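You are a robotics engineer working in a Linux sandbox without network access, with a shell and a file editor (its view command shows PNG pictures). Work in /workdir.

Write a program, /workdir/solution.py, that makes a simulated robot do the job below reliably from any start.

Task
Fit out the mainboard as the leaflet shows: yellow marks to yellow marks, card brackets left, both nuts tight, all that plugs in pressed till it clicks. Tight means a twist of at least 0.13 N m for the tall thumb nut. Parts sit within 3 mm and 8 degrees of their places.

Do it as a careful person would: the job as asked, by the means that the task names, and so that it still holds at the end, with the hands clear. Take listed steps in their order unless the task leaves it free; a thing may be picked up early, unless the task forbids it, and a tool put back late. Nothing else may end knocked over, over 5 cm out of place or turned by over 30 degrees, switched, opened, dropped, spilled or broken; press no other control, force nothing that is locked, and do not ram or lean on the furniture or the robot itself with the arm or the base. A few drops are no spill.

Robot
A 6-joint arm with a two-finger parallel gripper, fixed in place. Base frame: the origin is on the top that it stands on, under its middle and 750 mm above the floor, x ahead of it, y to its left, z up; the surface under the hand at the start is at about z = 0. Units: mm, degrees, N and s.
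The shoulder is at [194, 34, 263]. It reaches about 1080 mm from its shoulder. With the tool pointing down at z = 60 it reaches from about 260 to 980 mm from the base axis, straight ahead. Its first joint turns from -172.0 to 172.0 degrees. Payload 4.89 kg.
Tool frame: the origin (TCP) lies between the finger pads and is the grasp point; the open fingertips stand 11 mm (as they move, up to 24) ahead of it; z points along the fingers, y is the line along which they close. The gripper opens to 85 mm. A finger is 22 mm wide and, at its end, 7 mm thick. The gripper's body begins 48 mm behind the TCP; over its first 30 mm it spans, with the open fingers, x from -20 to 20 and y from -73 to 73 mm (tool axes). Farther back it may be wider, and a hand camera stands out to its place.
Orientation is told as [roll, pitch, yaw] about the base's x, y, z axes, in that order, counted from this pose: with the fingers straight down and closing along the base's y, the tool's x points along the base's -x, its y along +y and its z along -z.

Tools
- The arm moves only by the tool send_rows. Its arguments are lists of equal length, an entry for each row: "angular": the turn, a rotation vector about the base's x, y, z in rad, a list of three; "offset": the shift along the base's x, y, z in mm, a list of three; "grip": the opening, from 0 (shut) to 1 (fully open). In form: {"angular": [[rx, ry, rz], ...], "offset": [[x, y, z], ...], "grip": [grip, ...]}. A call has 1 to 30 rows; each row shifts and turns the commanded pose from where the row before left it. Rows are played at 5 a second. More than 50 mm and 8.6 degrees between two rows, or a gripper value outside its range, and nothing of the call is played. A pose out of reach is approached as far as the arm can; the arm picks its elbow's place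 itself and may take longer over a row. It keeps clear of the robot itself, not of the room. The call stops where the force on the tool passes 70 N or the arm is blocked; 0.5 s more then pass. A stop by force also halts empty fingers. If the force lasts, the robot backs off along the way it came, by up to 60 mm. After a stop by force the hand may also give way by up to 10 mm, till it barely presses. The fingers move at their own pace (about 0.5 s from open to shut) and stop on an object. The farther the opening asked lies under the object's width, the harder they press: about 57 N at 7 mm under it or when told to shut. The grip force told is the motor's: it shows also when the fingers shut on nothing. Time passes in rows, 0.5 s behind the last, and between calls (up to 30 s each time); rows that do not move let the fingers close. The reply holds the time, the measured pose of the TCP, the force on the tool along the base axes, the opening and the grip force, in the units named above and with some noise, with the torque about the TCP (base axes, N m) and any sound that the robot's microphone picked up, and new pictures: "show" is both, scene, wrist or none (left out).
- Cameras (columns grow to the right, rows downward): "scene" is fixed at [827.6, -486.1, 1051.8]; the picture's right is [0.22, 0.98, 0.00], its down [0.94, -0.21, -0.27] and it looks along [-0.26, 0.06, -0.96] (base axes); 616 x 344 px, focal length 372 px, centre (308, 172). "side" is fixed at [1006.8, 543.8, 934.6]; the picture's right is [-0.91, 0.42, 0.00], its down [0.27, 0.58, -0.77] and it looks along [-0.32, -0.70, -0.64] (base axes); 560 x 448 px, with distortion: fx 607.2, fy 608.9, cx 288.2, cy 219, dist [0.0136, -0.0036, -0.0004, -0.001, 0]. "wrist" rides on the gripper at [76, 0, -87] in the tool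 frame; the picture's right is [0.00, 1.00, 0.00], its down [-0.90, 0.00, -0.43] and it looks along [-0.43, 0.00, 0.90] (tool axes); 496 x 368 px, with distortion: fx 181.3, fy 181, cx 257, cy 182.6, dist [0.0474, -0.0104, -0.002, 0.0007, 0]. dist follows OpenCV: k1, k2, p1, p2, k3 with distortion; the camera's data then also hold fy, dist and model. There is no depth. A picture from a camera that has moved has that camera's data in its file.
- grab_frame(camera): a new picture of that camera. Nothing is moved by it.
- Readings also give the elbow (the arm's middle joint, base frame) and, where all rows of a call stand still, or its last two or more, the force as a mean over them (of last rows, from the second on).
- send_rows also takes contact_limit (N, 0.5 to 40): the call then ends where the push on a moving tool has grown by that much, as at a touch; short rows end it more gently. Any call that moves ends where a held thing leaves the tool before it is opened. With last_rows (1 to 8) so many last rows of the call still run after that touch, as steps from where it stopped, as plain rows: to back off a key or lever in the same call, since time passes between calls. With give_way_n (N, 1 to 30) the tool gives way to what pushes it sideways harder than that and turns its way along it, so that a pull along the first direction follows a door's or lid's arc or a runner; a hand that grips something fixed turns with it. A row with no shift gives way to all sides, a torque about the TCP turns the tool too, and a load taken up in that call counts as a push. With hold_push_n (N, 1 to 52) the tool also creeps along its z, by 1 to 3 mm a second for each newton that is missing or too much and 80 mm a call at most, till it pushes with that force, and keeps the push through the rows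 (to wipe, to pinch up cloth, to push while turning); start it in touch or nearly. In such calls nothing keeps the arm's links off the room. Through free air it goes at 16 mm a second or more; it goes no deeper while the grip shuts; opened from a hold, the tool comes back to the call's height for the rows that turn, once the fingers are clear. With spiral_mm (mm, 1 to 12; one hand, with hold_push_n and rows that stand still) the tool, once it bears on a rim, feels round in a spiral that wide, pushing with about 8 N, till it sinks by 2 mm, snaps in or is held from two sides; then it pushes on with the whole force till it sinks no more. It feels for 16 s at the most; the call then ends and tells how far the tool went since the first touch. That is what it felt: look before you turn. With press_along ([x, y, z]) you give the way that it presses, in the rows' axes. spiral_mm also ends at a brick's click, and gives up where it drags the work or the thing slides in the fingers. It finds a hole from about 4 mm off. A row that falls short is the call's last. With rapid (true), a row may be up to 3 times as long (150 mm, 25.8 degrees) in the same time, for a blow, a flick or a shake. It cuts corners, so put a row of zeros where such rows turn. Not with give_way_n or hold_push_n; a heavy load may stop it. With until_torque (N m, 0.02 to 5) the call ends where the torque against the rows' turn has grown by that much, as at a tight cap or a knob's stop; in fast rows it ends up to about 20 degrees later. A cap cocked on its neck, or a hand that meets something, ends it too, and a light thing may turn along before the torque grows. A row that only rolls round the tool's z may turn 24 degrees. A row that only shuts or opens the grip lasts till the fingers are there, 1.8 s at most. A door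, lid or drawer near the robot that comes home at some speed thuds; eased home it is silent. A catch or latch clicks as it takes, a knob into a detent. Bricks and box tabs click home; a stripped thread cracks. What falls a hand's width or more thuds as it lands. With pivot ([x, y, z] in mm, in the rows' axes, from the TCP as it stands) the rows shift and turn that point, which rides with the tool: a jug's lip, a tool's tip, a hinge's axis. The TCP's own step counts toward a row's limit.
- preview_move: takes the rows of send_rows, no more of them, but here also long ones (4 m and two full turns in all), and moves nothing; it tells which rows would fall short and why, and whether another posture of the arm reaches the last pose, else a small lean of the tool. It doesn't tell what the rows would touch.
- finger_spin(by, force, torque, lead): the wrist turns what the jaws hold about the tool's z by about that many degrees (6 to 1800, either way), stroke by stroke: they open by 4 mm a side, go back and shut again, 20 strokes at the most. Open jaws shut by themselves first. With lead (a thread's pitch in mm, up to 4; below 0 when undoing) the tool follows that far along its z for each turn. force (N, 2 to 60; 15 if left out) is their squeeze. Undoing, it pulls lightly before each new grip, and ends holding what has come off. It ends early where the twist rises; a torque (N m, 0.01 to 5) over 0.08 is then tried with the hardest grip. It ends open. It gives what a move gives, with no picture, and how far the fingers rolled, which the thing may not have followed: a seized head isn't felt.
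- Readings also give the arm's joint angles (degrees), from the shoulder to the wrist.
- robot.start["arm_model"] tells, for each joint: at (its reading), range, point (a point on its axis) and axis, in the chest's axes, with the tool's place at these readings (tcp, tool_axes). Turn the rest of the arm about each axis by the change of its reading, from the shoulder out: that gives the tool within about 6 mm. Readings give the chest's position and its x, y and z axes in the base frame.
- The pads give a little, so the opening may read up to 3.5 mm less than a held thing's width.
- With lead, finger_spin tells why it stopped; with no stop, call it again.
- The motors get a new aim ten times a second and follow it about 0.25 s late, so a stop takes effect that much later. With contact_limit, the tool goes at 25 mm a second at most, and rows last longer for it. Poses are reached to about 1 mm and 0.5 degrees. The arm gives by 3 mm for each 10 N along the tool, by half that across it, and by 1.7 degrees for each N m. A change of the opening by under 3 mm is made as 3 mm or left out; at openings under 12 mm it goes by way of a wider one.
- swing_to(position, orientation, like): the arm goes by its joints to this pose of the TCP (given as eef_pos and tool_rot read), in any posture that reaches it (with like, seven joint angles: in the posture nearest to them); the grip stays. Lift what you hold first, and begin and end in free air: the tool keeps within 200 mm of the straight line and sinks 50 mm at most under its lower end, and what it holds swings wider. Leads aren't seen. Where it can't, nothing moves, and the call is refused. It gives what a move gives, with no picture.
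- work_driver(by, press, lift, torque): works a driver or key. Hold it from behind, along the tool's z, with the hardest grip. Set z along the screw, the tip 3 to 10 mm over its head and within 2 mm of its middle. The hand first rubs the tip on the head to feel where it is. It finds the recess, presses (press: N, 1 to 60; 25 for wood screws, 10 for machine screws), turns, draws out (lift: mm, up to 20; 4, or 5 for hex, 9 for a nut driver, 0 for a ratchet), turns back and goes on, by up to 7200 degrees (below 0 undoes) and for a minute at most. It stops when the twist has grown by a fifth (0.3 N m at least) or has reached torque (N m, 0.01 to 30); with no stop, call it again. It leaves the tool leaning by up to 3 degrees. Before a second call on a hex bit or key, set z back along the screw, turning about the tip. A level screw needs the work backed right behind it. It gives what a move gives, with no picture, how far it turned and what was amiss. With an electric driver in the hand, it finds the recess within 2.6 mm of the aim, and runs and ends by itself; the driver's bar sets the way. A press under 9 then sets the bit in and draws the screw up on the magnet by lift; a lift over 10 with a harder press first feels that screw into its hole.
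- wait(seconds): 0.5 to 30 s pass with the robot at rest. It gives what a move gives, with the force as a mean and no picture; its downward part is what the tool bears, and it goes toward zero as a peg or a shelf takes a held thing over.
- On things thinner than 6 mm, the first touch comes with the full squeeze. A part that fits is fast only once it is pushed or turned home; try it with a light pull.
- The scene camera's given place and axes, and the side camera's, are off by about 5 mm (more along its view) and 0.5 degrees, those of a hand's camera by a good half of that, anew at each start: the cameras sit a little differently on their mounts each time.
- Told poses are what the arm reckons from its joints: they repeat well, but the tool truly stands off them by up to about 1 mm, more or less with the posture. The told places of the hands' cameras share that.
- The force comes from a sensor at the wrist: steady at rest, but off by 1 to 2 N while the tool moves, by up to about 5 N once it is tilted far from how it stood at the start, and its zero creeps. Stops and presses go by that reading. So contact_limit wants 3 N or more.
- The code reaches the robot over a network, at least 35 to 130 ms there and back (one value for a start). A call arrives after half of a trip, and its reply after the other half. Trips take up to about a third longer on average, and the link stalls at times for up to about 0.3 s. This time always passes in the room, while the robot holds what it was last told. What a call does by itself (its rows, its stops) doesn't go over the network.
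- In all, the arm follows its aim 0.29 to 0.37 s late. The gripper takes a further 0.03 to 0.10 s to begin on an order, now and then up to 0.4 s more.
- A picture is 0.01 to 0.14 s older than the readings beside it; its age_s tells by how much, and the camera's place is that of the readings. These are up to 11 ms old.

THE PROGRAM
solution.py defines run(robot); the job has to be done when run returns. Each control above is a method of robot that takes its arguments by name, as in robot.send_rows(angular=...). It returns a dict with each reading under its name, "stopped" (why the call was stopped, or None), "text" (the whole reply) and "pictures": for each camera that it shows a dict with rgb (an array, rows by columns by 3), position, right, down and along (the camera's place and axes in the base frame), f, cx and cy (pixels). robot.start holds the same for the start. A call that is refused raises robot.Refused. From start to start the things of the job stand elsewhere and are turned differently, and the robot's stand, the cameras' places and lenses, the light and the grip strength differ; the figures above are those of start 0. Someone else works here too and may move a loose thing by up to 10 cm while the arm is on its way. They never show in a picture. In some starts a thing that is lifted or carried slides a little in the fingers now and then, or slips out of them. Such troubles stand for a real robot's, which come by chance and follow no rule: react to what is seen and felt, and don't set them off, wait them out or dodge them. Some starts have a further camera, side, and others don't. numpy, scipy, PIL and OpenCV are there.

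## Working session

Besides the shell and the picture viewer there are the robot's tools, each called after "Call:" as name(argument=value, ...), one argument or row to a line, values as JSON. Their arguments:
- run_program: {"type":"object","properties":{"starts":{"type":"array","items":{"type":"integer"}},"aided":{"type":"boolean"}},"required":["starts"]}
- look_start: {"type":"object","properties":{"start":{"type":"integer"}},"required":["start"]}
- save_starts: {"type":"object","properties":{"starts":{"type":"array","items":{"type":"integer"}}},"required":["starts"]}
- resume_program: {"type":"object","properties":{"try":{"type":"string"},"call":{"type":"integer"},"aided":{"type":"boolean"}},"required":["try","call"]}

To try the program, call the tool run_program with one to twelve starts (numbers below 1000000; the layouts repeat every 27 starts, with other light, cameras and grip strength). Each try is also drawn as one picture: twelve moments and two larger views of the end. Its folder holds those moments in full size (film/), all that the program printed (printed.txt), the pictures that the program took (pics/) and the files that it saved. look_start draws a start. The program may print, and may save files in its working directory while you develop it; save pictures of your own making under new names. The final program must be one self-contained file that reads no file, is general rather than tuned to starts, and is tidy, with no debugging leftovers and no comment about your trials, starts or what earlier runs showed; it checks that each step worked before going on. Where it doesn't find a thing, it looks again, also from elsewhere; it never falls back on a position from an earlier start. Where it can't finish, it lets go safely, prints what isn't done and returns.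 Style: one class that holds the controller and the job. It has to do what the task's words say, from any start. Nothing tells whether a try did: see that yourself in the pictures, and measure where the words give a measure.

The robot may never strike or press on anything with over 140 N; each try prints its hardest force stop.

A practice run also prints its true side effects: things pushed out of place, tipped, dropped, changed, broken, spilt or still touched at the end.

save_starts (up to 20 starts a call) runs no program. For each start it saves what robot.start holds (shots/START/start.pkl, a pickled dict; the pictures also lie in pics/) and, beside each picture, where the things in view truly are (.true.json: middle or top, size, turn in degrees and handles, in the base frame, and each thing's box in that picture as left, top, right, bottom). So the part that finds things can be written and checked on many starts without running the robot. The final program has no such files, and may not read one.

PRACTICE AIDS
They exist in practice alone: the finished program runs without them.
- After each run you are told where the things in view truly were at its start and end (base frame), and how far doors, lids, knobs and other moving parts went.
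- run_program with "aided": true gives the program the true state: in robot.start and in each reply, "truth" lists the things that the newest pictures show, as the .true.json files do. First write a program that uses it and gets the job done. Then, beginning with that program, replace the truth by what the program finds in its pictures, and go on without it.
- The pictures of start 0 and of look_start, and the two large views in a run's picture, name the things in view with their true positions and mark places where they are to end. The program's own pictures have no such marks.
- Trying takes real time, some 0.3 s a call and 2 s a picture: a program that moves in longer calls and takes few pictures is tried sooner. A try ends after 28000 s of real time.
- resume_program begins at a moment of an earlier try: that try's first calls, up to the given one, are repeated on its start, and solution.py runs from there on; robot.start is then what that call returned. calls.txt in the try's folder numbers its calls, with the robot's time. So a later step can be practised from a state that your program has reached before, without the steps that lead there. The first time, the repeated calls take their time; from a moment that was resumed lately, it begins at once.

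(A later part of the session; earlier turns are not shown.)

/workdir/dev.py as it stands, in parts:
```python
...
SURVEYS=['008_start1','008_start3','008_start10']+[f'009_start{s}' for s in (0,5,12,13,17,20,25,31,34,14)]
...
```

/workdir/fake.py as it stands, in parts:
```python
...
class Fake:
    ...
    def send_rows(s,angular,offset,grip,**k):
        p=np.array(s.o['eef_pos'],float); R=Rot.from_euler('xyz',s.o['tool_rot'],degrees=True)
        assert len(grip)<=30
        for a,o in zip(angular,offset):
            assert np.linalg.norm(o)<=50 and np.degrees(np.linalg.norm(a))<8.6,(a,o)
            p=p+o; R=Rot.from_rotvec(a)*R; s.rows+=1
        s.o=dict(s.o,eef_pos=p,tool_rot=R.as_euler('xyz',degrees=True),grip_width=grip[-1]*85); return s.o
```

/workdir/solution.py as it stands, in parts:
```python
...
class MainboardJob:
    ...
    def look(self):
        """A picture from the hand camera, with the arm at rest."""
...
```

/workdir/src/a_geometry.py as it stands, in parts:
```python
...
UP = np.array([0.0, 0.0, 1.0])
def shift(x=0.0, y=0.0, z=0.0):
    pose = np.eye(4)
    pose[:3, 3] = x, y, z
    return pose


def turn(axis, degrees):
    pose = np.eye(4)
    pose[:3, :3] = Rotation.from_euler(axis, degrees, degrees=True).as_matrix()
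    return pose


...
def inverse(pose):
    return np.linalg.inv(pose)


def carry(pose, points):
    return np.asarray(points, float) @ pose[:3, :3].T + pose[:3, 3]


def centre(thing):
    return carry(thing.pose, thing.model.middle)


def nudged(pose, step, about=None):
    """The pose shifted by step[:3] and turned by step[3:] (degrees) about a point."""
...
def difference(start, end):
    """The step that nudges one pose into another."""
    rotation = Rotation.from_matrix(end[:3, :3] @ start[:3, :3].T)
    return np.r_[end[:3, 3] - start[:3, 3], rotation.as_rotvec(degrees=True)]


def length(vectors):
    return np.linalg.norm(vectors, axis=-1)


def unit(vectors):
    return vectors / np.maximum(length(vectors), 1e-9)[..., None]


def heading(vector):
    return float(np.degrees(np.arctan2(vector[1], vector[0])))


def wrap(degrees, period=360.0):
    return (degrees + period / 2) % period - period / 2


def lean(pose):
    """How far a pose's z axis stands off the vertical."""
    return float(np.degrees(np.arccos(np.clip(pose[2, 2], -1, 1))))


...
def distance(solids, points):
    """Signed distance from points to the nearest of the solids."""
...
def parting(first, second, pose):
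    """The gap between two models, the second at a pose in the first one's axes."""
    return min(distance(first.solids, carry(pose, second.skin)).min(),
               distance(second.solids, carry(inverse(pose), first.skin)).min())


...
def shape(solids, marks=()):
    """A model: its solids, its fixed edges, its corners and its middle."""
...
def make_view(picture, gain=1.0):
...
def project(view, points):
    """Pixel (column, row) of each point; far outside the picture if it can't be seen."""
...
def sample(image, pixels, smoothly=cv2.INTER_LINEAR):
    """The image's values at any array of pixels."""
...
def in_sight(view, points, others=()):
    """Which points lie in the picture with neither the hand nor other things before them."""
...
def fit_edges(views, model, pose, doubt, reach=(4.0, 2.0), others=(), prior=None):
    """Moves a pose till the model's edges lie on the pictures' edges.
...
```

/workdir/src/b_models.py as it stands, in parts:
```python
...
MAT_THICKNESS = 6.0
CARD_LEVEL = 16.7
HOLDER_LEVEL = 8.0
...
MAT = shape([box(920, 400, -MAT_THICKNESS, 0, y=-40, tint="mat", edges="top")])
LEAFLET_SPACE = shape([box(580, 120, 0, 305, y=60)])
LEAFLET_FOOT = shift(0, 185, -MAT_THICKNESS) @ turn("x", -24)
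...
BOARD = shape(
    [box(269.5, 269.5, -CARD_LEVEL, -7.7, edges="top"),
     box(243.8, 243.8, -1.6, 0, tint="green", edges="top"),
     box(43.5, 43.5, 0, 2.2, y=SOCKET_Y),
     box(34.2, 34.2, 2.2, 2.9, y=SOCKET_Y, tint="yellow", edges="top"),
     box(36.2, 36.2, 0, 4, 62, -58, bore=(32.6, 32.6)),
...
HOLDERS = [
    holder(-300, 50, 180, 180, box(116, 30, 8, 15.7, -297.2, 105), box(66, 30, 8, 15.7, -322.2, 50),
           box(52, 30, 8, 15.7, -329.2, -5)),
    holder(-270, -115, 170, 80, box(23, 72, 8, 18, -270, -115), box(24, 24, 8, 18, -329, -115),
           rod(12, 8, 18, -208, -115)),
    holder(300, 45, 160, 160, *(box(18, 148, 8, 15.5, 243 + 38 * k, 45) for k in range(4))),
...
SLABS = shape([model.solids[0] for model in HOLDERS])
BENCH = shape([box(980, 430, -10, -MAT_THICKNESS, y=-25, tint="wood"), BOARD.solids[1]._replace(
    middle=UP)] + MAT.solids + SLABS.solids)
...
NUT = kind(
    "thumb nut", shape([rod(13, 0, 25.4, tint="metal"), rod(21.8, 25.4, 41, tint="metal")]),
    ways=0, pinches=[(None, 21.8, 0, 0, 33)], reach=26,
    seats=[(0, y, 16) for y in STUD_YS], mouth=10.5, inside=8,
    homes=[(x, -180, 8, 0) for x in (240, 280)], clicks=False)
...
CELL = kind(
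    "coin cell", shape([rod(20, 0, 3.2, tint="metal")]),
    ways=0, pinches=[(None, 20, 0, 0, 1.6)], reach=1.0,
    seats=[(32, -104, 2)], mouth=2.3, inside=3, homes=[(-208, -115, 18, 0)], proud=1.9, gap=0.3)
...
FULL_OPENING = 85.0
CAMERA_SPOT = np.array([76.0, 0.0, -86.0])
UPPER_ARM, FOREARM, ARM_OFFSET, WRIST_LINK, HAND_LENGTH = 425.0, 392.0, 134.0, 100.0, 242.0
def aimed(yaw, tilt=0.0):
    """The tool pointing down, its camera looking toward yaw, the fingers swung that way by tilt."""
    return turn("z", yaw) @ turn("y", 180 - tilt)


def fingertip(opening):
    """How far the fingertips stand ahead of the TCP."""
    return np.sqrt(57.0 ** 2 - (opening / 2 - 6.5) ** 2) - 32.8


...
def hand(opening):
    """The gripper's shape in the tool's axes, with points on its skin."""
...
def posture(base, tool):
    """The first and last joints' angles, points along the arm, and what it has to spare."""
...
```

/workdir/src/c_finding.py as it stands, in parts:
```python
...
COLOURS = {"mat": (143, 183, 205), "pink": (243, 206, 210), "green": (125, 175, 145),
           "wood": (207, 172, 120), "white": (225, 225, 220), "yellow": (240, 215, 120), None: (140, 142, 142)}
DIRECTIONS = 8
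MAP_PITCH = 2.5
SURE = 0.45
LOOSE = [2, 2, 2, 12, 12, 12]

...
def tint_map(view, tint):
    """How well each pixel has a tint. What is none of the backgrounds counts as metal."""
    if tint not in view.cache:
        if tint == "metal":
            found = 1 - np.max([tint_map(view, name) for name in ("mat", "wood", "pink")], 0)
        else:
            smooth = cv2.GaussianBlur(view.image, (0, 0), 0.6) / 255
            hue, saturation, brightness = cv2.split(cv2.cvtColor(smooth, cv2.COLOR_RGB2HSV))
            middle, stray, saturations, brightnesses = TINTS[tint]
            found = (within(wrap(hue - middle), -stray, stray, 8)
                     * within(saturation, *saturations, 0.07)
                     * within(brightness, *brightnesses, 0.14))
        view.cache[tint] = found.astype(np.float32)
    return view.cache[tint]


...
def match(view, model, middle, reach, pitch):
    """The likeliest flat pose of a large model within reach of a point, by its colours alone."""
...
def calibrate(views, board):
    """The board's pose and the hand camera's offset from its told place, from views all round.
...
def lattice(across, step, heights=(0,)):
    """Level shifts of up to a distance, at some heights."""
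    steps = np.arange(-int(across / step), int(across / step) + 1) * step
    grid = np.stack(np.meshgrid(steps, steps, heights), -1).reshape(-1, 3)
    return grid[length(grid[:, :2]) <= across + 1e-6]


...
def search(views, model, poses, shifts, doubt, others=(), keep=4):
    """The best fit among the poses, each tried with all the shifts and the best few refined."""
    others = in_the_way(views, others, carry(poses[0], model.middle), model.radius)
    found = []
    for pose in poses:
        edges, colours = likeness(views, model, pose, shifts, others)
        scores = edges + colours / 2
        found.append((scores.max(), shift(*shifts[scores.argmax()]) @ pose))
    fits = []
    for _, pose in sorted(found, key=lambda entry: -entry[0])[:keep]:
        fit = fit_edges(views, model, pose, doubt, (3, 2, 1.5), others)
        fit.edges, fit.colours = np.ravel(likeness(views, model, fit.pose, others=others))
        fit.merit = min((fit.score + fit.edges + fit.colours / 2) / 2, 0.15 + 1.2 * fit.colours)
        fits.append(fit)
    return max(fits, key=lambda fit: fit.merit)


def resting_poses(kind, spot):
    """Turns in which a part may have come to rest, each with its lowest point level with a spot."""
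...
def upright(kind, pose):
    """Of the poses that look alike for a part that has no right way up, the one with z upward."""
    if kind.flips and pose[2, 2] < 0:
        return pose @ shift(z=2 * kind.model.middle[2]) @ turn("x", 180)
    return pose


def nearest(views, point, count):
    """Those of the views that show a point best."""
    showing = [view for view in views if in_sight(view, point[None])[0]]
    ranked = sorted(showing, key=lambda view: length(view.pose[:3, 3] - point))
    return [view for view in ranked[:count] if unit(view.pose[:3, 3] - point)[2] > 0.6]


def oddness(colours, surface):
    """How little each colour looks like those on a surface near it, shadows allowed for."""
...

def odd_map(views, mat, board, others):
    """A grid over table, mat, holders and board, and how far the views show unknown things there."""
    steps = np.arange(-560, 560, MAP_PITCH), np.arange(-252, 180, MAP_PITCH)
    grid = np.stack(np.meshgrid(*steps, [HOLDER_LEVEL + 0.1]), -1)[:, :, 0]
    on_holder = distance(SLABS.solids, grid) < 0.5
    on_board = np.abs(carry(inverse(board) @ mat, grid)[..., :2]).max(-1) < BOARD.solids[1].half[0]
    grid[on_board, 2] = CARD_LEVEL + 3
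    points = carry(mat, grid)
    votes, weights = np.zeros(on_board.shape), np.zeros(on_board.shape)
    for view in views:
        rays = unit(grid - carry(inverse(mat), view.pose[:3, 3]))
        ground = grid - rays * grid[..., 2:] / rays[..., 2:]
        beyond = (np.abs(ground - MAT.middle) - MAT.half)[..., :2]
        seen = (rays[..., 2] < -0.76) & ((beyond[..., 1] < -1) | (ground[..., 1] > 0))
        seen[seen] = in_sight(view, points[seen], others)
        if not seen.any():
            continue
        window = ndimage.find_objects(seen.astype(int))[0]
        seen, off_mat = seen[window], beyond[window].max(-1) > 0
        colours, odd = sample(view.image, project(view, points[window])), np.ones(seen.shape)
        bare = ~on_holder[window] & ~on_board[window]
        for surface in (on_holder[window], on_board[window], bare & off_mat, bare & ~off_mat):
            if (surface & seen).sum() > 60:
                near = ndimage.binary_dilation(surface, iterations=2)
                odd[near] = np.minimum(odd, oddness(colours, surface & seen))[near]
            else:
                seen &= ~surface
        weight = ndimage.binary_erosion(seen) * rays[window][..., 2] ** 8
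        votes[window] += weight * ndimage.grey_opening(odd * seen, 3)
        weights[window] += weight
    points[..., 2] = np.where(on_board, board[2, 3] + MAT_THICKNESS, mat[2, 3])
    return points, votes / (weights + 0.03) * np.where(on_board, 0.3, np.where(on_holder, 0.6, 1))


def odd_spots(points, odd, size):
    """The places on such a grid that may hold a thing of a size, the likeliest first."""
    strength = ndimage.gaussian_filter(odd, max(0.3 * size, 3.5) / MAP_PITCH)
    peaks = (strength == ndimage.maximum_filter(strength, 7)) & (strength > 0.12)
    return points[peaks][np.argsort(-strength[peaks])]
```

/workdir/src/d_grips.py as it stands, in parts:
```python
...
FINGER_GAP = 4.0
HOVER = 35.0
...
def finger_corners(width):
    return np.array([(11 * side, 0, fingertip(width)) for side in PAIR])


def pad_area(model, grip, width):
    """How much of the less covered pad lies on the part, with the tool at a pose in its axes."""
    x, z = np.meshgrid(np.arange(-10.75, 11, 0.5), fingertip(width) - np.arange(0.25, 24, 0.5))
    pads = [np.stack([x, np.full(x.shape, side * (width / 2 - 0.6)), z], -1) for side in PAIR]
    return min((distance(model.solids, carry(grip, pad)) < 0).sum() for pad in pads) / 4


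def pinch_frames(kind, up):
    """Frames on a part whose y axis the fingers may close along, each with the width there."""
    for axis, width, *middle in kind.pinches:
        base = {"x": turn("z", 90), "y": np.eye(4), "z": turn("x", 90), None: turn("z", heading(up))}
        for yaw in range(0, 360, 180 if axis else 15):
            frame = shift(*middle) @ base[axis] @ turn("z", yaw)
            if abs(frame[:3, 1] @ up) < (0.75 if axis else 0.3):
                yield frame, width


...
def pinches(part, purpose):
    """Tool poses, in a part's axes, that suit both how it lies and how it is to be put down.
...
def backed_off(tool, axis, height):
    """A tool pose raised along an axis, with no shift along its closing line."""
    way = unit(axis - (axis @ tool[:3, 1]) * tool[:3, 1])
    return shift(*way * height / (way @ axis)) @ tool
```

```bash
cd /workdir && cat > src/e_motion.py <<'E'


# ---------------------------------------------------------------- the controller and the job

COMPLIANCE = 0.3
THREAD_PITCH = 0.8
NUT_TORQUE = 0.2
ATTEMPTS = 10


class Setback(Exception):
    """A step did not go as planned."""


class MainboardJob:
    """Drives the arm, keeps track of what lies where, and works through the leaflet."""

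    def __init__(self, robot):
        self.robot = robot
        self.base = np.add(robot.start["chest position"], robot.start["arm_model"]["point"][0])
        self.opening = FULL_OPENING
        self.mount = np.eye(4)
        self.gain = np.ones(3)
        self.mat = shift(z=MAT_THICKNESS)
        self.board = Record(model=BOARD, pose=None)
        self.bare_board = None
        self.fixtures = []
        self.parts = []
        self.held = None
        self.clicked = False
        self.note(robot.start)
        self.aim, self.tare = self.tool, self.force

    # ------------------------------------------------------------ moving

    def note(self, reading):
        self.tool = shift(*reading["eef_pos"]) @ turn("xyz", reading["tool_rot"]) @ aimed(0)
        self.width = reading["grip_width"]
        self.force = np.array(reading["wrist_force"])
        self.clicked |= any(sound in str(reading.get("heard")) for sound in ("snap", "click"))
        return reading

    def follow(self, poses, rest=0, show="none", **options):
        """Sends the tool through the poses, a row for each, and ends at the first stop.

        The arm misses each aim by a little. Its aim is reckoned from the rows sent and drawn only
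        slowly toward the readings, so that one miss is not added to the next.
        """
        poses = [self.aim] + list(poses)
        steps = [difference(a, b) for a, b in zip(poses, poses[1:])] + [np.zeros(6)] * rest
        for first in range(0, len(steps), 30):
            rows = np.array(steps[first:first + 30])
            reading = self.note(self.robot.send_rows(
                angular=np.radians(rows[:, 3:]).tolist(), offset=rows[:, :3].tolist(),
                grip=[self.opening / FULL_OPENING] * len(rows),
                show=show if first + 30 >= len(steps) else "none", **options))
            if reading["stopped"]:
                break
        miss = difference(poses[-1], self.tool)
        astray = reading["stopped"] or length(miss[:3]) > 1.3 or length(miss[3:]) > 1
        self.aim = self.tool if astray else nudged(poses[-1], 0.3 * miss)
        return reading

    def line(self, start, end, pace=45.0, behind=0.0):
        """Poses on the way from start to end, turning the way round that the last joint allows.

        What goes in a straight line is the point that far behind the TCP.
        """
        first, last = posture(self.base, start), posture(self.base, end)
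        spin = np.r_[np.zeros(5), (last.swing - last.roll) - (first.swing - first.roll)]
        start, end = start @ shift(z=-behind), end @ shift(z=-behind)
        rest = difference(start, nudged(end, -spin))
        for count in counting(int(max(length(rest[:3]) / pace, abs(spin[5]) / 8.2)) + 1):
            poses = [nudged(nudged(start, rest * k / count), spin * k / count) @ shift(z=behind)
                     for k in range(count + 1)]
            rows = np.array([difference(a, b) for a, b in zip(poses, poses[1:])])
            if length(rows[:, :3]).max() <= pace and length(rows[:, 3:]).max() <= 8.2:
                return poses[1:]

    def glide(self, goal, pace=45.0, **options):
        return self.follow(self.line(self.aim, goal, pace), **options)

    def move(self, poses, **options):
        """Follows poses on which nothing should stop the arm."""
        reading = self.follow(poses, **options)
        if reading["stopped"]:
            raise Setback(reading["stopped"])
        return reading

    def set_opening(self, opening):
        self.opening = float(np.clip(opening, 0, FULL_OPENING))
        self.follow([], rest=2)

    def lower(self, way, force):
        """Goes straight down by feel, and tells whether something was met on the way."""
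        return bool(self.glide(shift(z=-way) @ self.aim, 2.0, contact_limit=force)["stopped"])

    def push(self, force, rows=5, **options):
        """Presses straight down with a force, and then eases off."""
        self.follow([], rest=rows, hold_push_n=float(np.clip(force + self.tare[2], 1, 52)),
                    press_along=[0, 0, -1], **options)
        if (load := self.force[2] - self.tare[2]) > 3:
            self.aim = shift(z=-COMPLIANCE * load) @ self.tool
            self.glide(self.tool)

    def gaps(self, points, skip=None, reach=30.0):
        """The distance from each point to the table or to the nearest thing on it."""
        least = points[:, 2] - (self.mat[2, 3] - MAT_THICKNESS)
        for thing in self.fixtures + self.parts:
            if thing is not skip and thing is not self.held and thing.pose is not None:
                local = carry(inverse(thing.pose), points)
                model = thing.model
                near = (np.abs(local - model.middle) < model.half + reach).all(1)
                if near.any():
                    least[near] = np.minimum(least[near], distance(model.solids, local[near]))
        return least

    def room_for(self, tool, opening, skip=None, spare=13, reach=18.0):
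        """The clearance of hand and arm with the tool at a pose, if the arm can get there."""
        arm = posture(self.base, tool)
        if arm.spare < spare:
            return -np.inf
        return min(self.gaps(carry(tool, hand(round(opening)).skin), skip, reach).min(),
                   self.gaps(arm.spine, reach=50 + reach).min() - 50)

    def is_open(self, path):
        """Whether the hand, with what it holds, passes along the poses well clear of everything."""
        for tool in path:
            if self.room_for(tool, self.opening, spare=4) < 12:
                return False
            if self.held:
                load = carry(tool @ self.held.in_hand, self.held.model.skin)
                if self.gaps(load, reach=13).min() < 12:
                    return False
        return True

    def travel(self, goal, show="none"):
        """Goes up, over and down to a pose in free air, no higher than it has to."""
        start, pace = self.aim, 30 if self.held else 45
        if self.is_open(self.line(start, goal, 15, HAND_LENGTH)):
            return self.move(self.line(start, goal, pace, HAND_LENGTH), rest=1, show=show)
        for height in max(start[2, 3], goal[2, 3]) + np.r_[0, 15, 30, 50, 80, 120, 170, 230, 300]:
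            first, last = self.lifted(start, height), self.lifted(goal, height)
            if self.is_open([first] + self.line(first, last, 15, HAND_LENGTH)):
                return self.move(self.line(start, first, pace) + [first]
                                 + self.line(first, last, pace, HAND_LENGTH) + [last]
                                 + self.line(last, goal, pace), rest=1, show=show)
        raise Setback("no free way there")

    def lifted(self, tool, height):
        """The pose raised to a height, and drawn in as far as the arm needs for that."""
        raised = shift(z=height - tool[2, 3]) @ tool
        inward = unit((self.base - tool[:3, 3]) * (1, 1, 0))
        for way in range(0, 200, 10):
            if posture(self.base, shift(*inward * way) @ raised).spare > 8:
                return shift(*inward * way) @ raised
        return raised

    def way_out(self, tool, opening):
        """Where the open fingers go to get clear from a pose: upward, or else back along the tool."""
        ways = [[backed_off(tool, axis, way) for way in np.linspace(HOVER / 4, HOVER, 4)]
                for axis in (UP, -tool[:3, 2])]
        rooms = [min(self.room_for(pose, opening, spare=4) for pose in way) for way in ways]
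        return ways[int(rooms[0] < min(rooms[1], 2.5))][-1]
E
cat > src/f_seeing.py <<'E'

    # ------------------------------------------------------------ looking

    def look_from(self, tool):
        """A picture from the hand camera, with the tool at rest at a pose."""
        view = make_view(self.travel(tool, show="wrist")["pictures"]["wrist"], self.gain)
        view.told, view.tool = view.pose, self.tool
        view.pose = view.told @ self.mount
        view.blockers = [Record(model=hand(round(self.width)), pose=self.tool)]
        return view

    def look_at(self, point, height, slant=0.0, yaw=None, sideways=0.0):
        """Looks at a point from a height above it, slanting that far off the vertical."""
        yaw = heading(-self.tool[:3, 0]) if yaw is None else yaw
        choices = [(abs(swing) / 60 + abs(tilt) / 10 + rise / 25, swing, tilt, rise)
                   for swing in range(-180, 180, 30) for tilt in (0, 12, -12, 24, -24, 36)
                   for rise in (0, 25, 50, 100)]
        for _, swing, tilt, rise in sorted(choices):
            tool = aimed(yaw + swing, tilt)
            aside = np.tan(np.radians(np.clip(slant, tilt - 8, tilt + 34)))
            eye = point + (height + rise) * carry(turn("z", yaw + swing), (-aside, sideways, 1))
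            tool[:3, 3] = eye - carry(tool, CAMERA_SPOT)
            if self.room_for(tool, self.opening) > 14:
                return self.look_from(tool)
        raise Setback("no place to look from")

    def others(self, part=None):
        """Everything but the part that may stand in the way of a look."""
        return [thing for thing in self.fixtures + self.parts
                if thing is not part and thing.pose is not None and thing.model is not LEAFLET_SPACE]

    def furnish(self, mat):
        self.mat = mat
        self.fixtures = ([Record(model=LEAFLET_SPACE, pose=mat @ LEAFLET_FOOT), self.board]
                         + [Record(model=model, pose=mat) for model in [MAT] + HOLDERS])

    def find_mat(self):
        """Finds the mat roughly with the fixed camera, or else by looking all round."""
        self.glide(self.lifted(self.tool, 380))
        view = make_view(self.robot.start["pictures"]["scene"])
        for bearing in (0, -45, 45, 90, None):
            found = match(view, BENCH, UP * MAT_THICKNESS, 950, 12)
            if found.score > 0.55:
                return self.furnish(found.pose)
            if bearing is not None:
                view = self.look_from(turn("z", bearing) @ shift(560, 0, 480) @ aimed(180, -25))
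        raise Setback("the mat was not found")

    def find_board(self):
        """Finds the holders and the board from high up, and takes the mat's blue as a colour gauge."""
        for x, y in ((0, -40), (150, -120), (-150, 0)):
            view = self.look_at(carry(self.mat, (x, y, 0)), 450, 10, heading(-self.mat[:3, 1]))
            gain = COLOURS["mat"] / np.median(sample(view.image, project(view, carry(
                self.mat, [(x, y, 0) for x in (-430, -180, 180, 420) for y in range(-200, 140, 20)]))), 0)
            self.gain, view.image = self.gain * gain, np.float32(view.image * gain)
            turns = [turn("z", yaw) for yaw in (0, -1.5, 1.5)]
            doubt = [4, 4, 0.01, 0.01, 0.01, 1]
            slabs = search([view], SLABS, [self.mat @ t for t in turns], lattice(40, 3), doubt)
            rough = match(view, BOARD, carry(slabs.pose, UP * CARD_LEVEL), 160, 4).pose
            turns += [turn("z", yaw) @ t for yaw in (90, 180, 270) for t in turns]
            board = search([view], BOARD, [rough @ t for t in turns], lattice(14, 2), doubt)
            if min(slabs.merit, board.merit) > 0.3:
                self.board.pose = board.pose
                return self.furnish(slabs.pose)
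        raise Setback("the board was not found")

    def feel_level(self):
        """Touches a bare spot of the board to learn how high everything lies."""
        spot = carry(self.board.pose, (0, -80, fingertip(0)))
        self.opening = 0.0
        self.travel(shift(*spot + 14 * UP) @ aimed(heading(-self.tool[:3, 0])))
        if not self.lower(22, 4):
            raise Setback("the board was not felt")
        error = shift(z=self.tool[2, 3] - spot[2])
        self.glide(shift(z=40) @ self.aim)
        self.board.pose = error @ self.board.pose
        self.furnish(error @ self.mat)

    def survey(self):
        """Pictures of the whole mat, from a height that clears all that may be on it."""
        self.opening = FULL_OPENING
        return [self.look_at(carry(self.mat, (x, y, 0)), 250, 0, heading(-self.mat[:3, 1]))
                for number, x in enumerate((470, 290, 110, -120, -330))
                for y in (125, -65, -255)[::1 if number % 2 else -1]]

    def get_bearings(self):
        self.find_mat()
        self.find_board()
        self.feel_level()
        self.opening = FULL_OPENING
        middle = self.board.pose[:3, 3]
        around = [self.look_at(middle, 165, 12, heading(self.mat[:3, 0]) - yaw)
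                  for yaw in (0, 90, 180, 270)]
        views = self.survey()
        found = calibrate(around + nearest(views, middle, 4), self.board.pose)
        if found.score < 0.4:
            raise Setback("the hand camera could not be calibrated")
        self.mount, self.board.pose = found.mount, found.pose
        for view in around + views:
            view.pose = view.told @ self.mount
        self.furnish(fit_edges(views, SLABS, self.mat, [4, 4, 0.01, 0.01, 0.01, 1], (5, 3, 2)).pose)
        self.bare_board = odd_map(views, self.mat, self.board.pose, self.others()).on_board
        self.parts = [Record(kind=kind, model=kind.model, pose=self.mat @ home if kind.homes else None,
                             seat=None, last_seen=None)
                      for kind in LEAFLET_ORDER for home in kind.homes or kind.seats]
        self.take_stock(views)

    def take_stock(self, views):
        """Checks that the loose parts lie where expected, and looks for those that don't."""
        loose = [part for part in self.parts if part.seat is None]
        for part in loose:
            if part.pose is not None and (near := nearest(views, centre(part), 3)):
                fit = search(near, part.model, [part.pose], lattice(6, 1.5), [2, 2, 1, 2, 2, 3],
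                             self.others(part))
                part.pose = keep_roll(part, fit.pose) if fit.merit > SURE else None
        for kind in sorted(LEAFLET_ORDER, key=lambda kind: -kind.model.radius):
            if lost := [part for part in loose if part.kind is kind and part.pose is None]:
                self.look_for(lost, views)

    def find_again(self, part):
        """Looks for a part that has gone astray: around where it was last seen, and then all over."""
        self.opening = FULL_OPENING
        if (spot := part.last_seen) is not None:
            part.last_seen, ground = None, spot * (1, 1, 0) + UP * self.mat[2, 3]
            views = [self.look_at(ground, 215, slant, sideways=sideways)
                     for slant, sideways in ((-8, 0.3), (22, 0.3), (22, -0.3), (-8, -0.3))]
            self.look_for([part], views)
        if part.pose is None:
            self.take_stock(self.survey())
        if part.pose is None:
            raise Setback("it was not found")

    def look_for(self, lost, views):
        """Searches the views for parts of one kind, wherever they show something unknown."""
        kind, others = lost[0].kind, self.others()
        reach = min(4 + 0.4 * kind.model.radius, 24)
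        odd = odd_map(views, self.mat, self.board.pose, others)
        fits = []
        for spot in odd_spots(odd, self.bare_board, kind.model.radius)[:14]:
            near = nearest(views, spot, 3)
            if near and sum(fit.merit > SURE + 0.1 for fit in fits) < len(lost):
                shifts = lattice(reach, 2, self.levels(spot, reach + kind.model.radius / 2))
                fit = search(near, kind.model, resting_poses(kind, spot), shifts, LOOSE, others, 6)
                if fit.merit > SURE - 0.1 and self.rests(kind, fit.pose):
                    fits.append(fit)
        for fit in sorted(fits, key=lambda fit: -fit.merit)[:len(lost) + 3]:
            if lost and self.rests(kind, fit.pose) and self.inspect(lost[-1], fit.pose):
                lost.pop()

    def levels(self, spot, reach):
        """The heights over a spot at which there is something for a part to lie on."""
        heights = np.arange(-8, 80, 1.0)
        columns = spot + lattice(reach, reach / 8)[:, None] + heights[:, None] * UP
        solid = self.gaps(columns.reshape(-1, 3), reach=1).reshape(-1, len(heights)) < 0.5
        tops = np.where(solid, heights, heights[0]).max(1)
        found = []
        while len(tops) and len(found) < 4:
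            values, counts = np.unique(tops, return_counts=True)
            found.append(values[counts.argmax()])
            tops = tops[np.abs(tops - found[-1]) > 3.5]
        return found

    def rests(self, kind, pose, skip=None):
        """Whether a part would neither hover nor stick in anything."""
        places = [self.board.pose @ seat for seat in kind.seats] + [self.mat @ h for h in kind.homes]
        if any(self.overlaps(kind.model, pose, part) for part in self.parts if part is not skip):
            return False
        if lean(pose) < 12 and any(length(pose[:2, 3] - spot[:2, 3]) < 4 for spot in places):
            return True
        points = carry(pose, kind.model.skin)
        return self.gaps(points + 3.5 * UP, skip).min() > -1.8 and self.gaps(points, skip).min() < 3.5

    def overlaps(self, model, pose, part):
        return (part.pose is not None and part is not self.held
                and length(centre(part) - carry(pose, model.middle)) < model.radius + part.model.radius
                and parting(model, part.model, inverse(pose) @ part.pose) < -3.6)

    def inspect(self, part, pose, known=False):
        """Looks closely at where a part seems to lie, and tells whether it does.

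        known: it was put there, so that its turn about its own axis is no question.
        """
        part.pose, kind, model = pose, part.kind, part.model
        middle = centre(part)
        self.opening = FULL_OPENING
        views = [self.look_at(middle, 135 + model.radius / 2, slant, sideways=sideways)
                 for slant, sideways in ((0, 0.45), (28, 0), (0, -0.45))]
        others = self.others(part)
        rolls = np.arange(0, 360 / max(kind.ways, 1), 15 if kind.play else 90)
        poses = [pose @ turn("z", roll) for roll in (rolls if kind.ways and not known else [0])]
        fit = search(views, model, poses, lattice(4, 1, (-2, 0, 2)), LOOSE, others, len(poses))
        if known and kind.play:
            fit.pose = keep_roll(part, fit.pose, True)
        if fit.merit < SURE + 0.1 or not known and lean(fit.pose) > 135:
            foot = middle * (1, 1, 0) + UP * carry(pose, model.corners)[:, 2].min()
            afresh = search(views, model, resting_poses(kind, foot),
                            lattice(10, 1.5, (-3, 0, 3)), LOOSE, others, 6)
            fit = max(fit, afresh, key=lambda fit: fit.rank - 0.03 * (fit is afresh))
        found = fit.merit > SURE and self.rests(kind, fit.pose, part)
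        part.pose, part.last_seen = upright(kind, fit.pose) if found else None, middle
        return found

    def board_in(self, view):
        """Where the board lies as one picture shows it, which cancels that picture's own error."""
        parts = [part for part in self.parts if part.pose is not None]
        fit = fit_edges([view], BOARD, self.board.pose, [1.5, 1.5, 0.3, 0.1, 0.1, 0.4], (4, 2, 1.5), parts)
        if fit.score < 0.4:
            raise Setback("the board is not where it was")
        return fit.pose

    def look_in_hand(self, tool):
        """Measures, from a pose, how the held part sits in the fingers, and returns the view."""
        part, view = self.held, self.look_from(tool)
        axes, others = self.tool[:3, :3], self.others(part)
        pose, spread = self.tool @ part.in_hand, np.kron(np.eye(2), axes)
        fit = search([view], part.model, [pose], lattice(0, 1), spread * [0.5, 0.25, 0.3, 0.3, 1, 0.5],
                     others)
        swung = [nudged(pose, np.r_[0, 0, 0, angle * axes[:, 1]], carry(self.tool, 12 * UP))
                 for angle in range(-15, 16, 5)]
        slid = search([view], part.model, swung, lattice(8, 0.8)[:, [0, 2, 1]] @ axes.T,
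                      spread * [1, 0.25, 1, 0.3, 3, 0.5], others)
        if slid.merit > fit.merit + 0.06:
            fit = slid
        part.pose = pose
        part.pose = keep_roll(part, fit.pose)
        part.in_hand = inverse(self.tool) @ part.pose
        return view

    def sits(self, part):
        """Looks whether a part is in the seat that it was put in."""
        self.opening = FULL_OPENING
        view = self.look_at(centre(part), 130 + part.model.radius / 2, 15)
        seat = self.board_in(view) @ part.seat
        fit = search([view], part.model, [seat], lattice(3, 0.75), [1.5, 1.5, 0.5, 2, 2, 3],
                     self.others(part))
        if fit.score > 0.45 and is_at(part.kind, fit.pose, seat, 1.2, 3):
            return True
        return self.inspect(part, seat, known=True) and is_at(part.kind, part.pose, seat, 2, 5)
E
python - <<'E'
p='/workdir/src/c_finding.py'; s=open(p).read()
s=s.replace('''for name in ("mat", "wood", "pink")], 0)''','''for name in ("mat", "wood", "pink", "green")], 0)''')
s=s.replace('''        fits.append(fit)
    return max(fits, key=lambda fit: fit.merit)''','''        fit.rank = fit.merit + 0.08 * np.log(fit.seen + 1)
        fits.append(fit)
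    return max(fits, key=lambda fit: fit.rank)''')
s=s.replace('''def nearest(views''','''def keep_roll(part, pose, always=False):
    """A new pose for a round part, without the turn about its own axis that a fit may add."""
    if part.kind.ways and not always:
        return pose
    return pose @ turn("z", -heading((inverse(part.pose) @ pose)[:3, 0]))


def is_at(kind, pose, goal, way, angle):
    """Whether a part is within a distance and an angle of a pose, or of one that looks alike."""
    miss = inverse(goal) @ upright(kind, pose)
    twist = wrap(heading(miss[:3, 0]), 360 / kind.ways) if kind.ways and not kind.play else 0
    return (length(carry(miss, kind.model.middle) - kind.model.middle) < way
            and max(lean(miss), abs(twist)) < angle)


def nearest(views''')
a=s.index('def odd_map(')
s=s[:a]+'''def odd_map(views, mat, board, others):
    """A grid over table, mat, holders and board, and how far the views show unknown things there.

    The views are laid over each other at two heights: for flat things and for tall ones.
    """
    steps = np.arange(-560, 560, MAP_PITCH), np.arange(-252, 180, MAP_PITCH)
    grid = np.stack(np.meshgrid(*steps, [HOLDER_LEVEL + 0.1]), -1)[:, :, 0]
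    on_holder = distance(SLABS.solids, grid) < 0.5
    on_board = np.abs(carry(inverse(board) @ mat, grid)[..., :2]).max(-1) < BOARD.solids[1].half[0]
    grid[on_board, 2] = CARD_LEVEL + 3
    points = carry(mat, grid)
    tallies = np.zeros((2, *on_board.shape, 2), np.float32)
    for view in views:
        eye = carry(inverse(mat), view.pose[:3, 3])
        rays = unit(grid - eye)
        ground = grid - rays * grid[..., 2:] / rays[..., 2:]
        beyond = (np.abs(ground - MAT.middle) - MAT.half)[..., :2]
        seen = (rays[..., 2] < -0.76) & ((beyond[..., 1] < -1) | (ground[..., 1] > 0))
        seen[seen] = in_sight(view, points[seen], others)
        if not seen.any():
            continue
        window = ndimage.find_objects(seen.astype(int))[0]
        seen, off_mat = seen[window], beyond[window].max(-1) > 0
        colours, odd = sample(view.image, project(view, points[window])), np.ones(seen.shape)
        bare = ~on_holder[window] & ~on_board[window]
        for surface in (on_holder[window], on_board[window], bare & off_mat, bare & ~off_mat):
            if (surface & seen).sum() > 60:
                near = ndimage.binary_dilation(surface, iterations=2)
                odd[near] = np.minimum(odd, oddness(colours, surface & seen))[near]
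            else:
                seen &= ~surface
        weight = ndimage.binary_erosion(seen) * rays[window][..., 2] ** 8
        tally = np.zeros_like(tallies[0])
        tally[window] = np.stack([weight * ndimage.grey_opening(odd * seen, 3), weight], -1)
        under = tuple((eye - grid[0, 0])[:2] / MAP_PITCH)
        raising = cv2.getRotationMatrix2D(under, 0, 1 - TALL / (eye[2] - HOLDER_LEVEL))
        tallies += tally, cv2.warpAffine(tally, raising, on_board.shape[::-1])
    points[..., 2] = np.where(on_board, board[2, 3], mat[2, 3])
    odd = (tallies[..., 0] / (tallies[..., 1] + 0.03)).max(0)
    return Record(points=points, odd=odd * np.where(on_holder, 0.7, 1), on_board=odd * on_board)


def odd_spots(found, bare_board, size):
    """The places on such a map that may hold a thing of a size, the likeliest first."""
    odd = np.maximum(found.odd - 1.3 * ndimage.maximum_filter(bare_board, 3), 0)
    strength = ndimage.gaussian_filter(odd, max(0.3 * size, 3.5) / MAP_PITCH)
    peaks = (strength == ndimage.maximum_filter(strength, 7)) & (strength > 0.12)
    return found.points[peaks][np.argsort(-strength[peaks])]
'''
s=s.replace('MAP_PITCH = 2.5\n','MAP_PITCH = 2.5\nTALL = 24.0\n')
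open(p,'w').write(s)
E
cat > src/g_handling.py <<'E'

    # ------------------------------------------------------------ planning

    def room_around(self, tool, width, part):
        """The clearance of the fingers beside a part, both open and shut."""
        return min(self.room_for(tool, opening, part, reach=6)
                   for opening in (width, width + 2 * FINGER_GAP))

    def grips(self, part, purpose):
        """Ways to take a part as it lies, the best first, to mount, stand or lay it."""
        found, gap, up = [], part.kind.gap, part.pose[2, :3]
        for grip in pinches(part, purpose):
            for rise in (0.1, 0.4, 1, 2, 3, None):
                tool = part.pose @ grip.pose
                room = self.room_around(tool, grip.width, part)
                if rise is None or not -12 < room < gap:
                    break
                grip.pose = backed_off(grip.pose, up, gap - room + rise)
            area = pad_area(part.model, grip.pose, grip.width) if room >= gap else 0
            if (area > 3.5 and posture(self.base, shift(z=HOVER) @ tool).spare > 8
                    and parting(part.model, hand(round(grip.width + 2 * FINGER_GAP)), grip.pose) > 1.5):
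                swing = abs(posture(self.base, tool).roll - posture(self.base, self.tool).roll)
                grip.merit += min(room, 4) + 1.5 * np.log(min(area, 100)) - swing / 400
                found.append(grip)
        return sorted(found, key=lambda grip: -grip.merit)

    def best_plan(self, part, grips, goals):
        """The best pair of a grip and one of the goals, as poses of the part, that go with it."""
        best = None
        for grip in grips:
            for goal in goals(grip):
                if best and best.merit >= grip.merit + goal.merit - 0.05:
                    break
                tool = goal.pose @ grip.pose
                room = self.room_around(tool, grip.width, part)
                merit = grip.merit + goal.merit + min(room - goal.room, 0)
                if (room > 0.4 and posture(self.base, shift(z=HOVER) @ tool).spare > 8
                        and abs(posture(self.base, tool).roll) < goal.roll
                        and (best is None or merit > best.merit)):
                    best = Record(grip=grip, goal=goal, merit=merit)
        return best

    def vacant(self, places):
        """Those of the places where no part is."""
        taken = [part.pose[:3, 3] for part in self.parts if part.pose is not None]
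        return [spot for spot in places if all(length(spot[:3, 3] - other) > 5 for other in taken)]

    def plan_mounting(self, part):
        kind = part.kind
        taken = [other.seat for other in self.parts if other.kind is kind and other.seat is not None]
        seat = next(seat for seat in kind.seats
                    if all(length(seat[:3, 3] - other[:3, 3]) > 5 for other in taken))
        goals = [Record(pose=shift(z=kind.proud) @ self.board.pose @ seat @ spin, seat=seat @ spin,
                        merit=0, room=4, roll=100 if kind is NUT else 160) for spin in spins(kind)]
        return self.best_plan(part, self.grips(part, "mount"), lambda grip: goals)

    def plan_setting_down(self, part, grips):
        """A plan to leave the part in its holder or on a free spot of the mat."""
        kind, model = part.kind, part.model
        homes = [Record(pose=home @ spin, seat=None, slot=True, merit=0, room=4, roll=160)
                 for home in self.vacant([self.mat @ home for home in kind.homes])
                 for spin in spins(kind)]
        grid = np.stack(np.meshgrid(np.arange(-450, 451, 5), np.arange(-230, 151, 5), [0]), -1)[:, :, 0]
        grid = carry(self.mat, grid)
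        low, high = (5 * ndimage.distance_transform_edt(np.pad(self.gaps(
            grid.reshape(-1, 3) + z * UP, part, 12).reshape(grid.shape[:2]) > 8.5, 1))[1:-1, 1:-1]
                     for z in (9, 32))
        merits = np.minimum(high, 110) / 35 + np.minimum(low, 60) / 40 - length(grid - centre(part)) / 250
        merits[low < min(model.radius, 40) + 12] = -np.inf
        spots = []
        while len(spots) < 8 and np.isfinite(merits.max()):
            index = np.unravel_index(merits.argmax(), merits.shape)
            spots.append((merits[index], grid[index]))
            merits[length(grid - grid[index]) < 35] = -np.inf

        def goals(grip):
            if kind.bladed and grip.top[2] > 0.9:
                return homes
            level = np.eye(4)
            level[:3, :3] = Rotation.align_vectors([UP], [grip.top])[0].as_matrix()
            level = level @ shift(*-model.middle)
            lowest = min(carry(level, model.corners)[:, 2].min(),
                         carry(level @ grip.pose, finger_corners(grip.width))[:, 2].min() - 1)
            poses = [(merit, place(*spot - lowest * UP, yaw) @ level)
                     for merit, spot in spots for yaw in range(0, 360, 30)]
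            return (Record(pose=pose, seat=None, slot=False, merit=merit, room=1, roll=160)
                    for merit, pose in poses
                    if self.gaps(carry(pose, model.corners) + 6 * UP, part, 8).min() > 5.5)

        return self.best_plan(part, grips[:12], goals)

    def plan_for(self, part):
        """The next move for a part: into its seat if it can be, else a step toward that."""
        plan = self.plan_mounting(part)
        for purpose in ("stand", "lay"):
            plan = plan or self.plan_setting_down(part, self.grips(part, purpose))
        if plan is None:
            raise Setback("there is no way to take it")
        return plan

    # ------------------------------------------------------------ handling

    def pick(self, part, grip):
        """Takes a part, after a last look at it from between the fingers."""
        narrow = min(grip.width + 2 * FINGER_GAP, FULL_OPENING)
        self.opening = min(narrow + 22, FULL_OPENING)
        approach = inverse(part.pose) @ self.way_out(part.pose @ grip.pose, narrow)
        fit = search([self.look_from(part.pose @ approach)], part.model, [part.pose], lattice(2, 0.5),
                     [1, 1, 0.3, 0.5, 0.5, 1.5], self.others(part))
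        if fit.merit < SURE - 0.05:
            self.inspect(part, part.pose)
            raise Setback("it is not where it was")
        part.pose = keep_roll(part, fit.pose, bool(part.kind.play))
        above, tool = part.pose @ approach, part.pose @ grip.pose
        self.opening = narrow
        self.follow([above] * 3 + self.line(above, tool, 4.5), contact_limit=6)
        if length(self.tool[:3, 3] - tool[:3, 3]) > 2.2:
            self.glide(above)
            self.inspect(part, part.pose)
            raise Setback("the fingers met something")
        self.set_opening(grip.width - 9)
        self.held, part.width = part, grip.width
        miss, closing = difference(grip.pose, inverse(part.pose) @ self.tool), grip.pose[:3, 1]
        miss = np.r_[miss[:3] - closing * (miss[:3] @ closing), closing * (miss[3:] @ closing)]
        part.in_hand = inverse(nudged(grip.pose, miss))
        if not self.holds(part):
            raise Setback("the grip has the wrong width")
        self.move(self.line(self.aim, shift(z=HOVER) @ self.aim, 12))

    def holds(self, part):
        return -3.5 < self.width - part.width < 2.5

    def release(self):
        """Opens the fingers and draws them clear."""
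        part = self.held
        part.pose = self.tool @ part.in_hand
        self.set_opening(max(part.width, self.width) + 2 * FINGER_GAP)
        self.held = None
        self.move(self.line(self.aim, self.way_out(self.aim, self.opening), 10))

    def set_down(self, part, goal):
        if goal.slot:
            self.insert(part, goal.pose, mouth=8, inside=3)
        else:
            self.look_in_hand(shift(z=18) @ goal.pose @ inverse(part.in_hand))
            self.move(self.line(self.aim, shift(z=6) @ goal.pose @ inverse(part.in_hand), 10))
            self.lower(7.5, 3.5)
        self.release()
        if not self.inspect(part, part.pose, known=True):
            raise Setback("it did not stay where it was put")

    def insert(self, part, place, mouth, inside):
        """Lowers the held part into a place by sight and feel, and gives its height over that."""
        def height():
            return (self.tool @ part.in_hand)[2, 3] - place[2, 3]

        on_board = inverse(self.board.pose) @ place
        for attempt in (0, 1, -1, 2, -2)[:5 if part.kind.play else 3]:
            view = self.look_in_hand(shift(z=mouth + 13) @ place @ inverse(part.in_hand))
            self.tare = self.force
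            if np.abs(on_board[:2, 3]).max() < BOARD.half[0]:
                place = self.board_in(view) @ on_board
            self.line_up(part, shift(z=mouth + 3) @ place @ turn("z", attempt * part.kind.play))
            for _ in range(3):
                self.lower(height() + 4, 4)
                before = height()
                if before > inside and not self.clicked and before < mouth + 3:
                    self.push(9, spiral_mm=3 + abs(attempt))
                if not self.holds(part):
                    raise Setback("it left the fingers")
                if height() < inside or self.clicked:
                    return height()
                if height() > before - 1:
                    break
            self.move(self.line(self.aim, shift(z=mouth + 13 - height()) @ self.aim, 10))
        raise Setback("it would not go in")

    def line_up(self, part, goal):
        """Brings the held part to a pose, anew while it stands off it to the side."""
        tool = goal @ inverse(part.in_hand)
        self.move(self.line(self.aim, tool, 10))
        for _ in range(3):
            if length((self.tool @ part.in_hand - goal)[:2, 3]) > 0.35:
                self.move([shift(2, 2, 1) @ tool, tool])

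    def mount_part(self, part, seat):
        kind, self.clicked = part.kind, False
        self.insert(part, self.board.pose @ seat, kind.mouth, kind.inside)
        if kind is NUT:
            self.tighten()
        elif kind.clicks and kind is not CELL and not self.clicked:
            self.push(30, 6)
        self.release()
        part.pose = self.board.pose @ seat
        if kind.clicks and not self.clicked:
            self.press_home(part)
        part.seat = seat
        seated = self.sits(part)
        part.seat = seat if seated and (self.clicked or not kind.clicks) else None
        if part.seat is None:
            raise Setback("it is not home")
        part.pose = self.board.pose @ seat

    def tighten(self):
        for _ in range(3):
            reading = self.note(self.robot.finger_spin(by=1800, force=15, torque=NUT_TORQUE,
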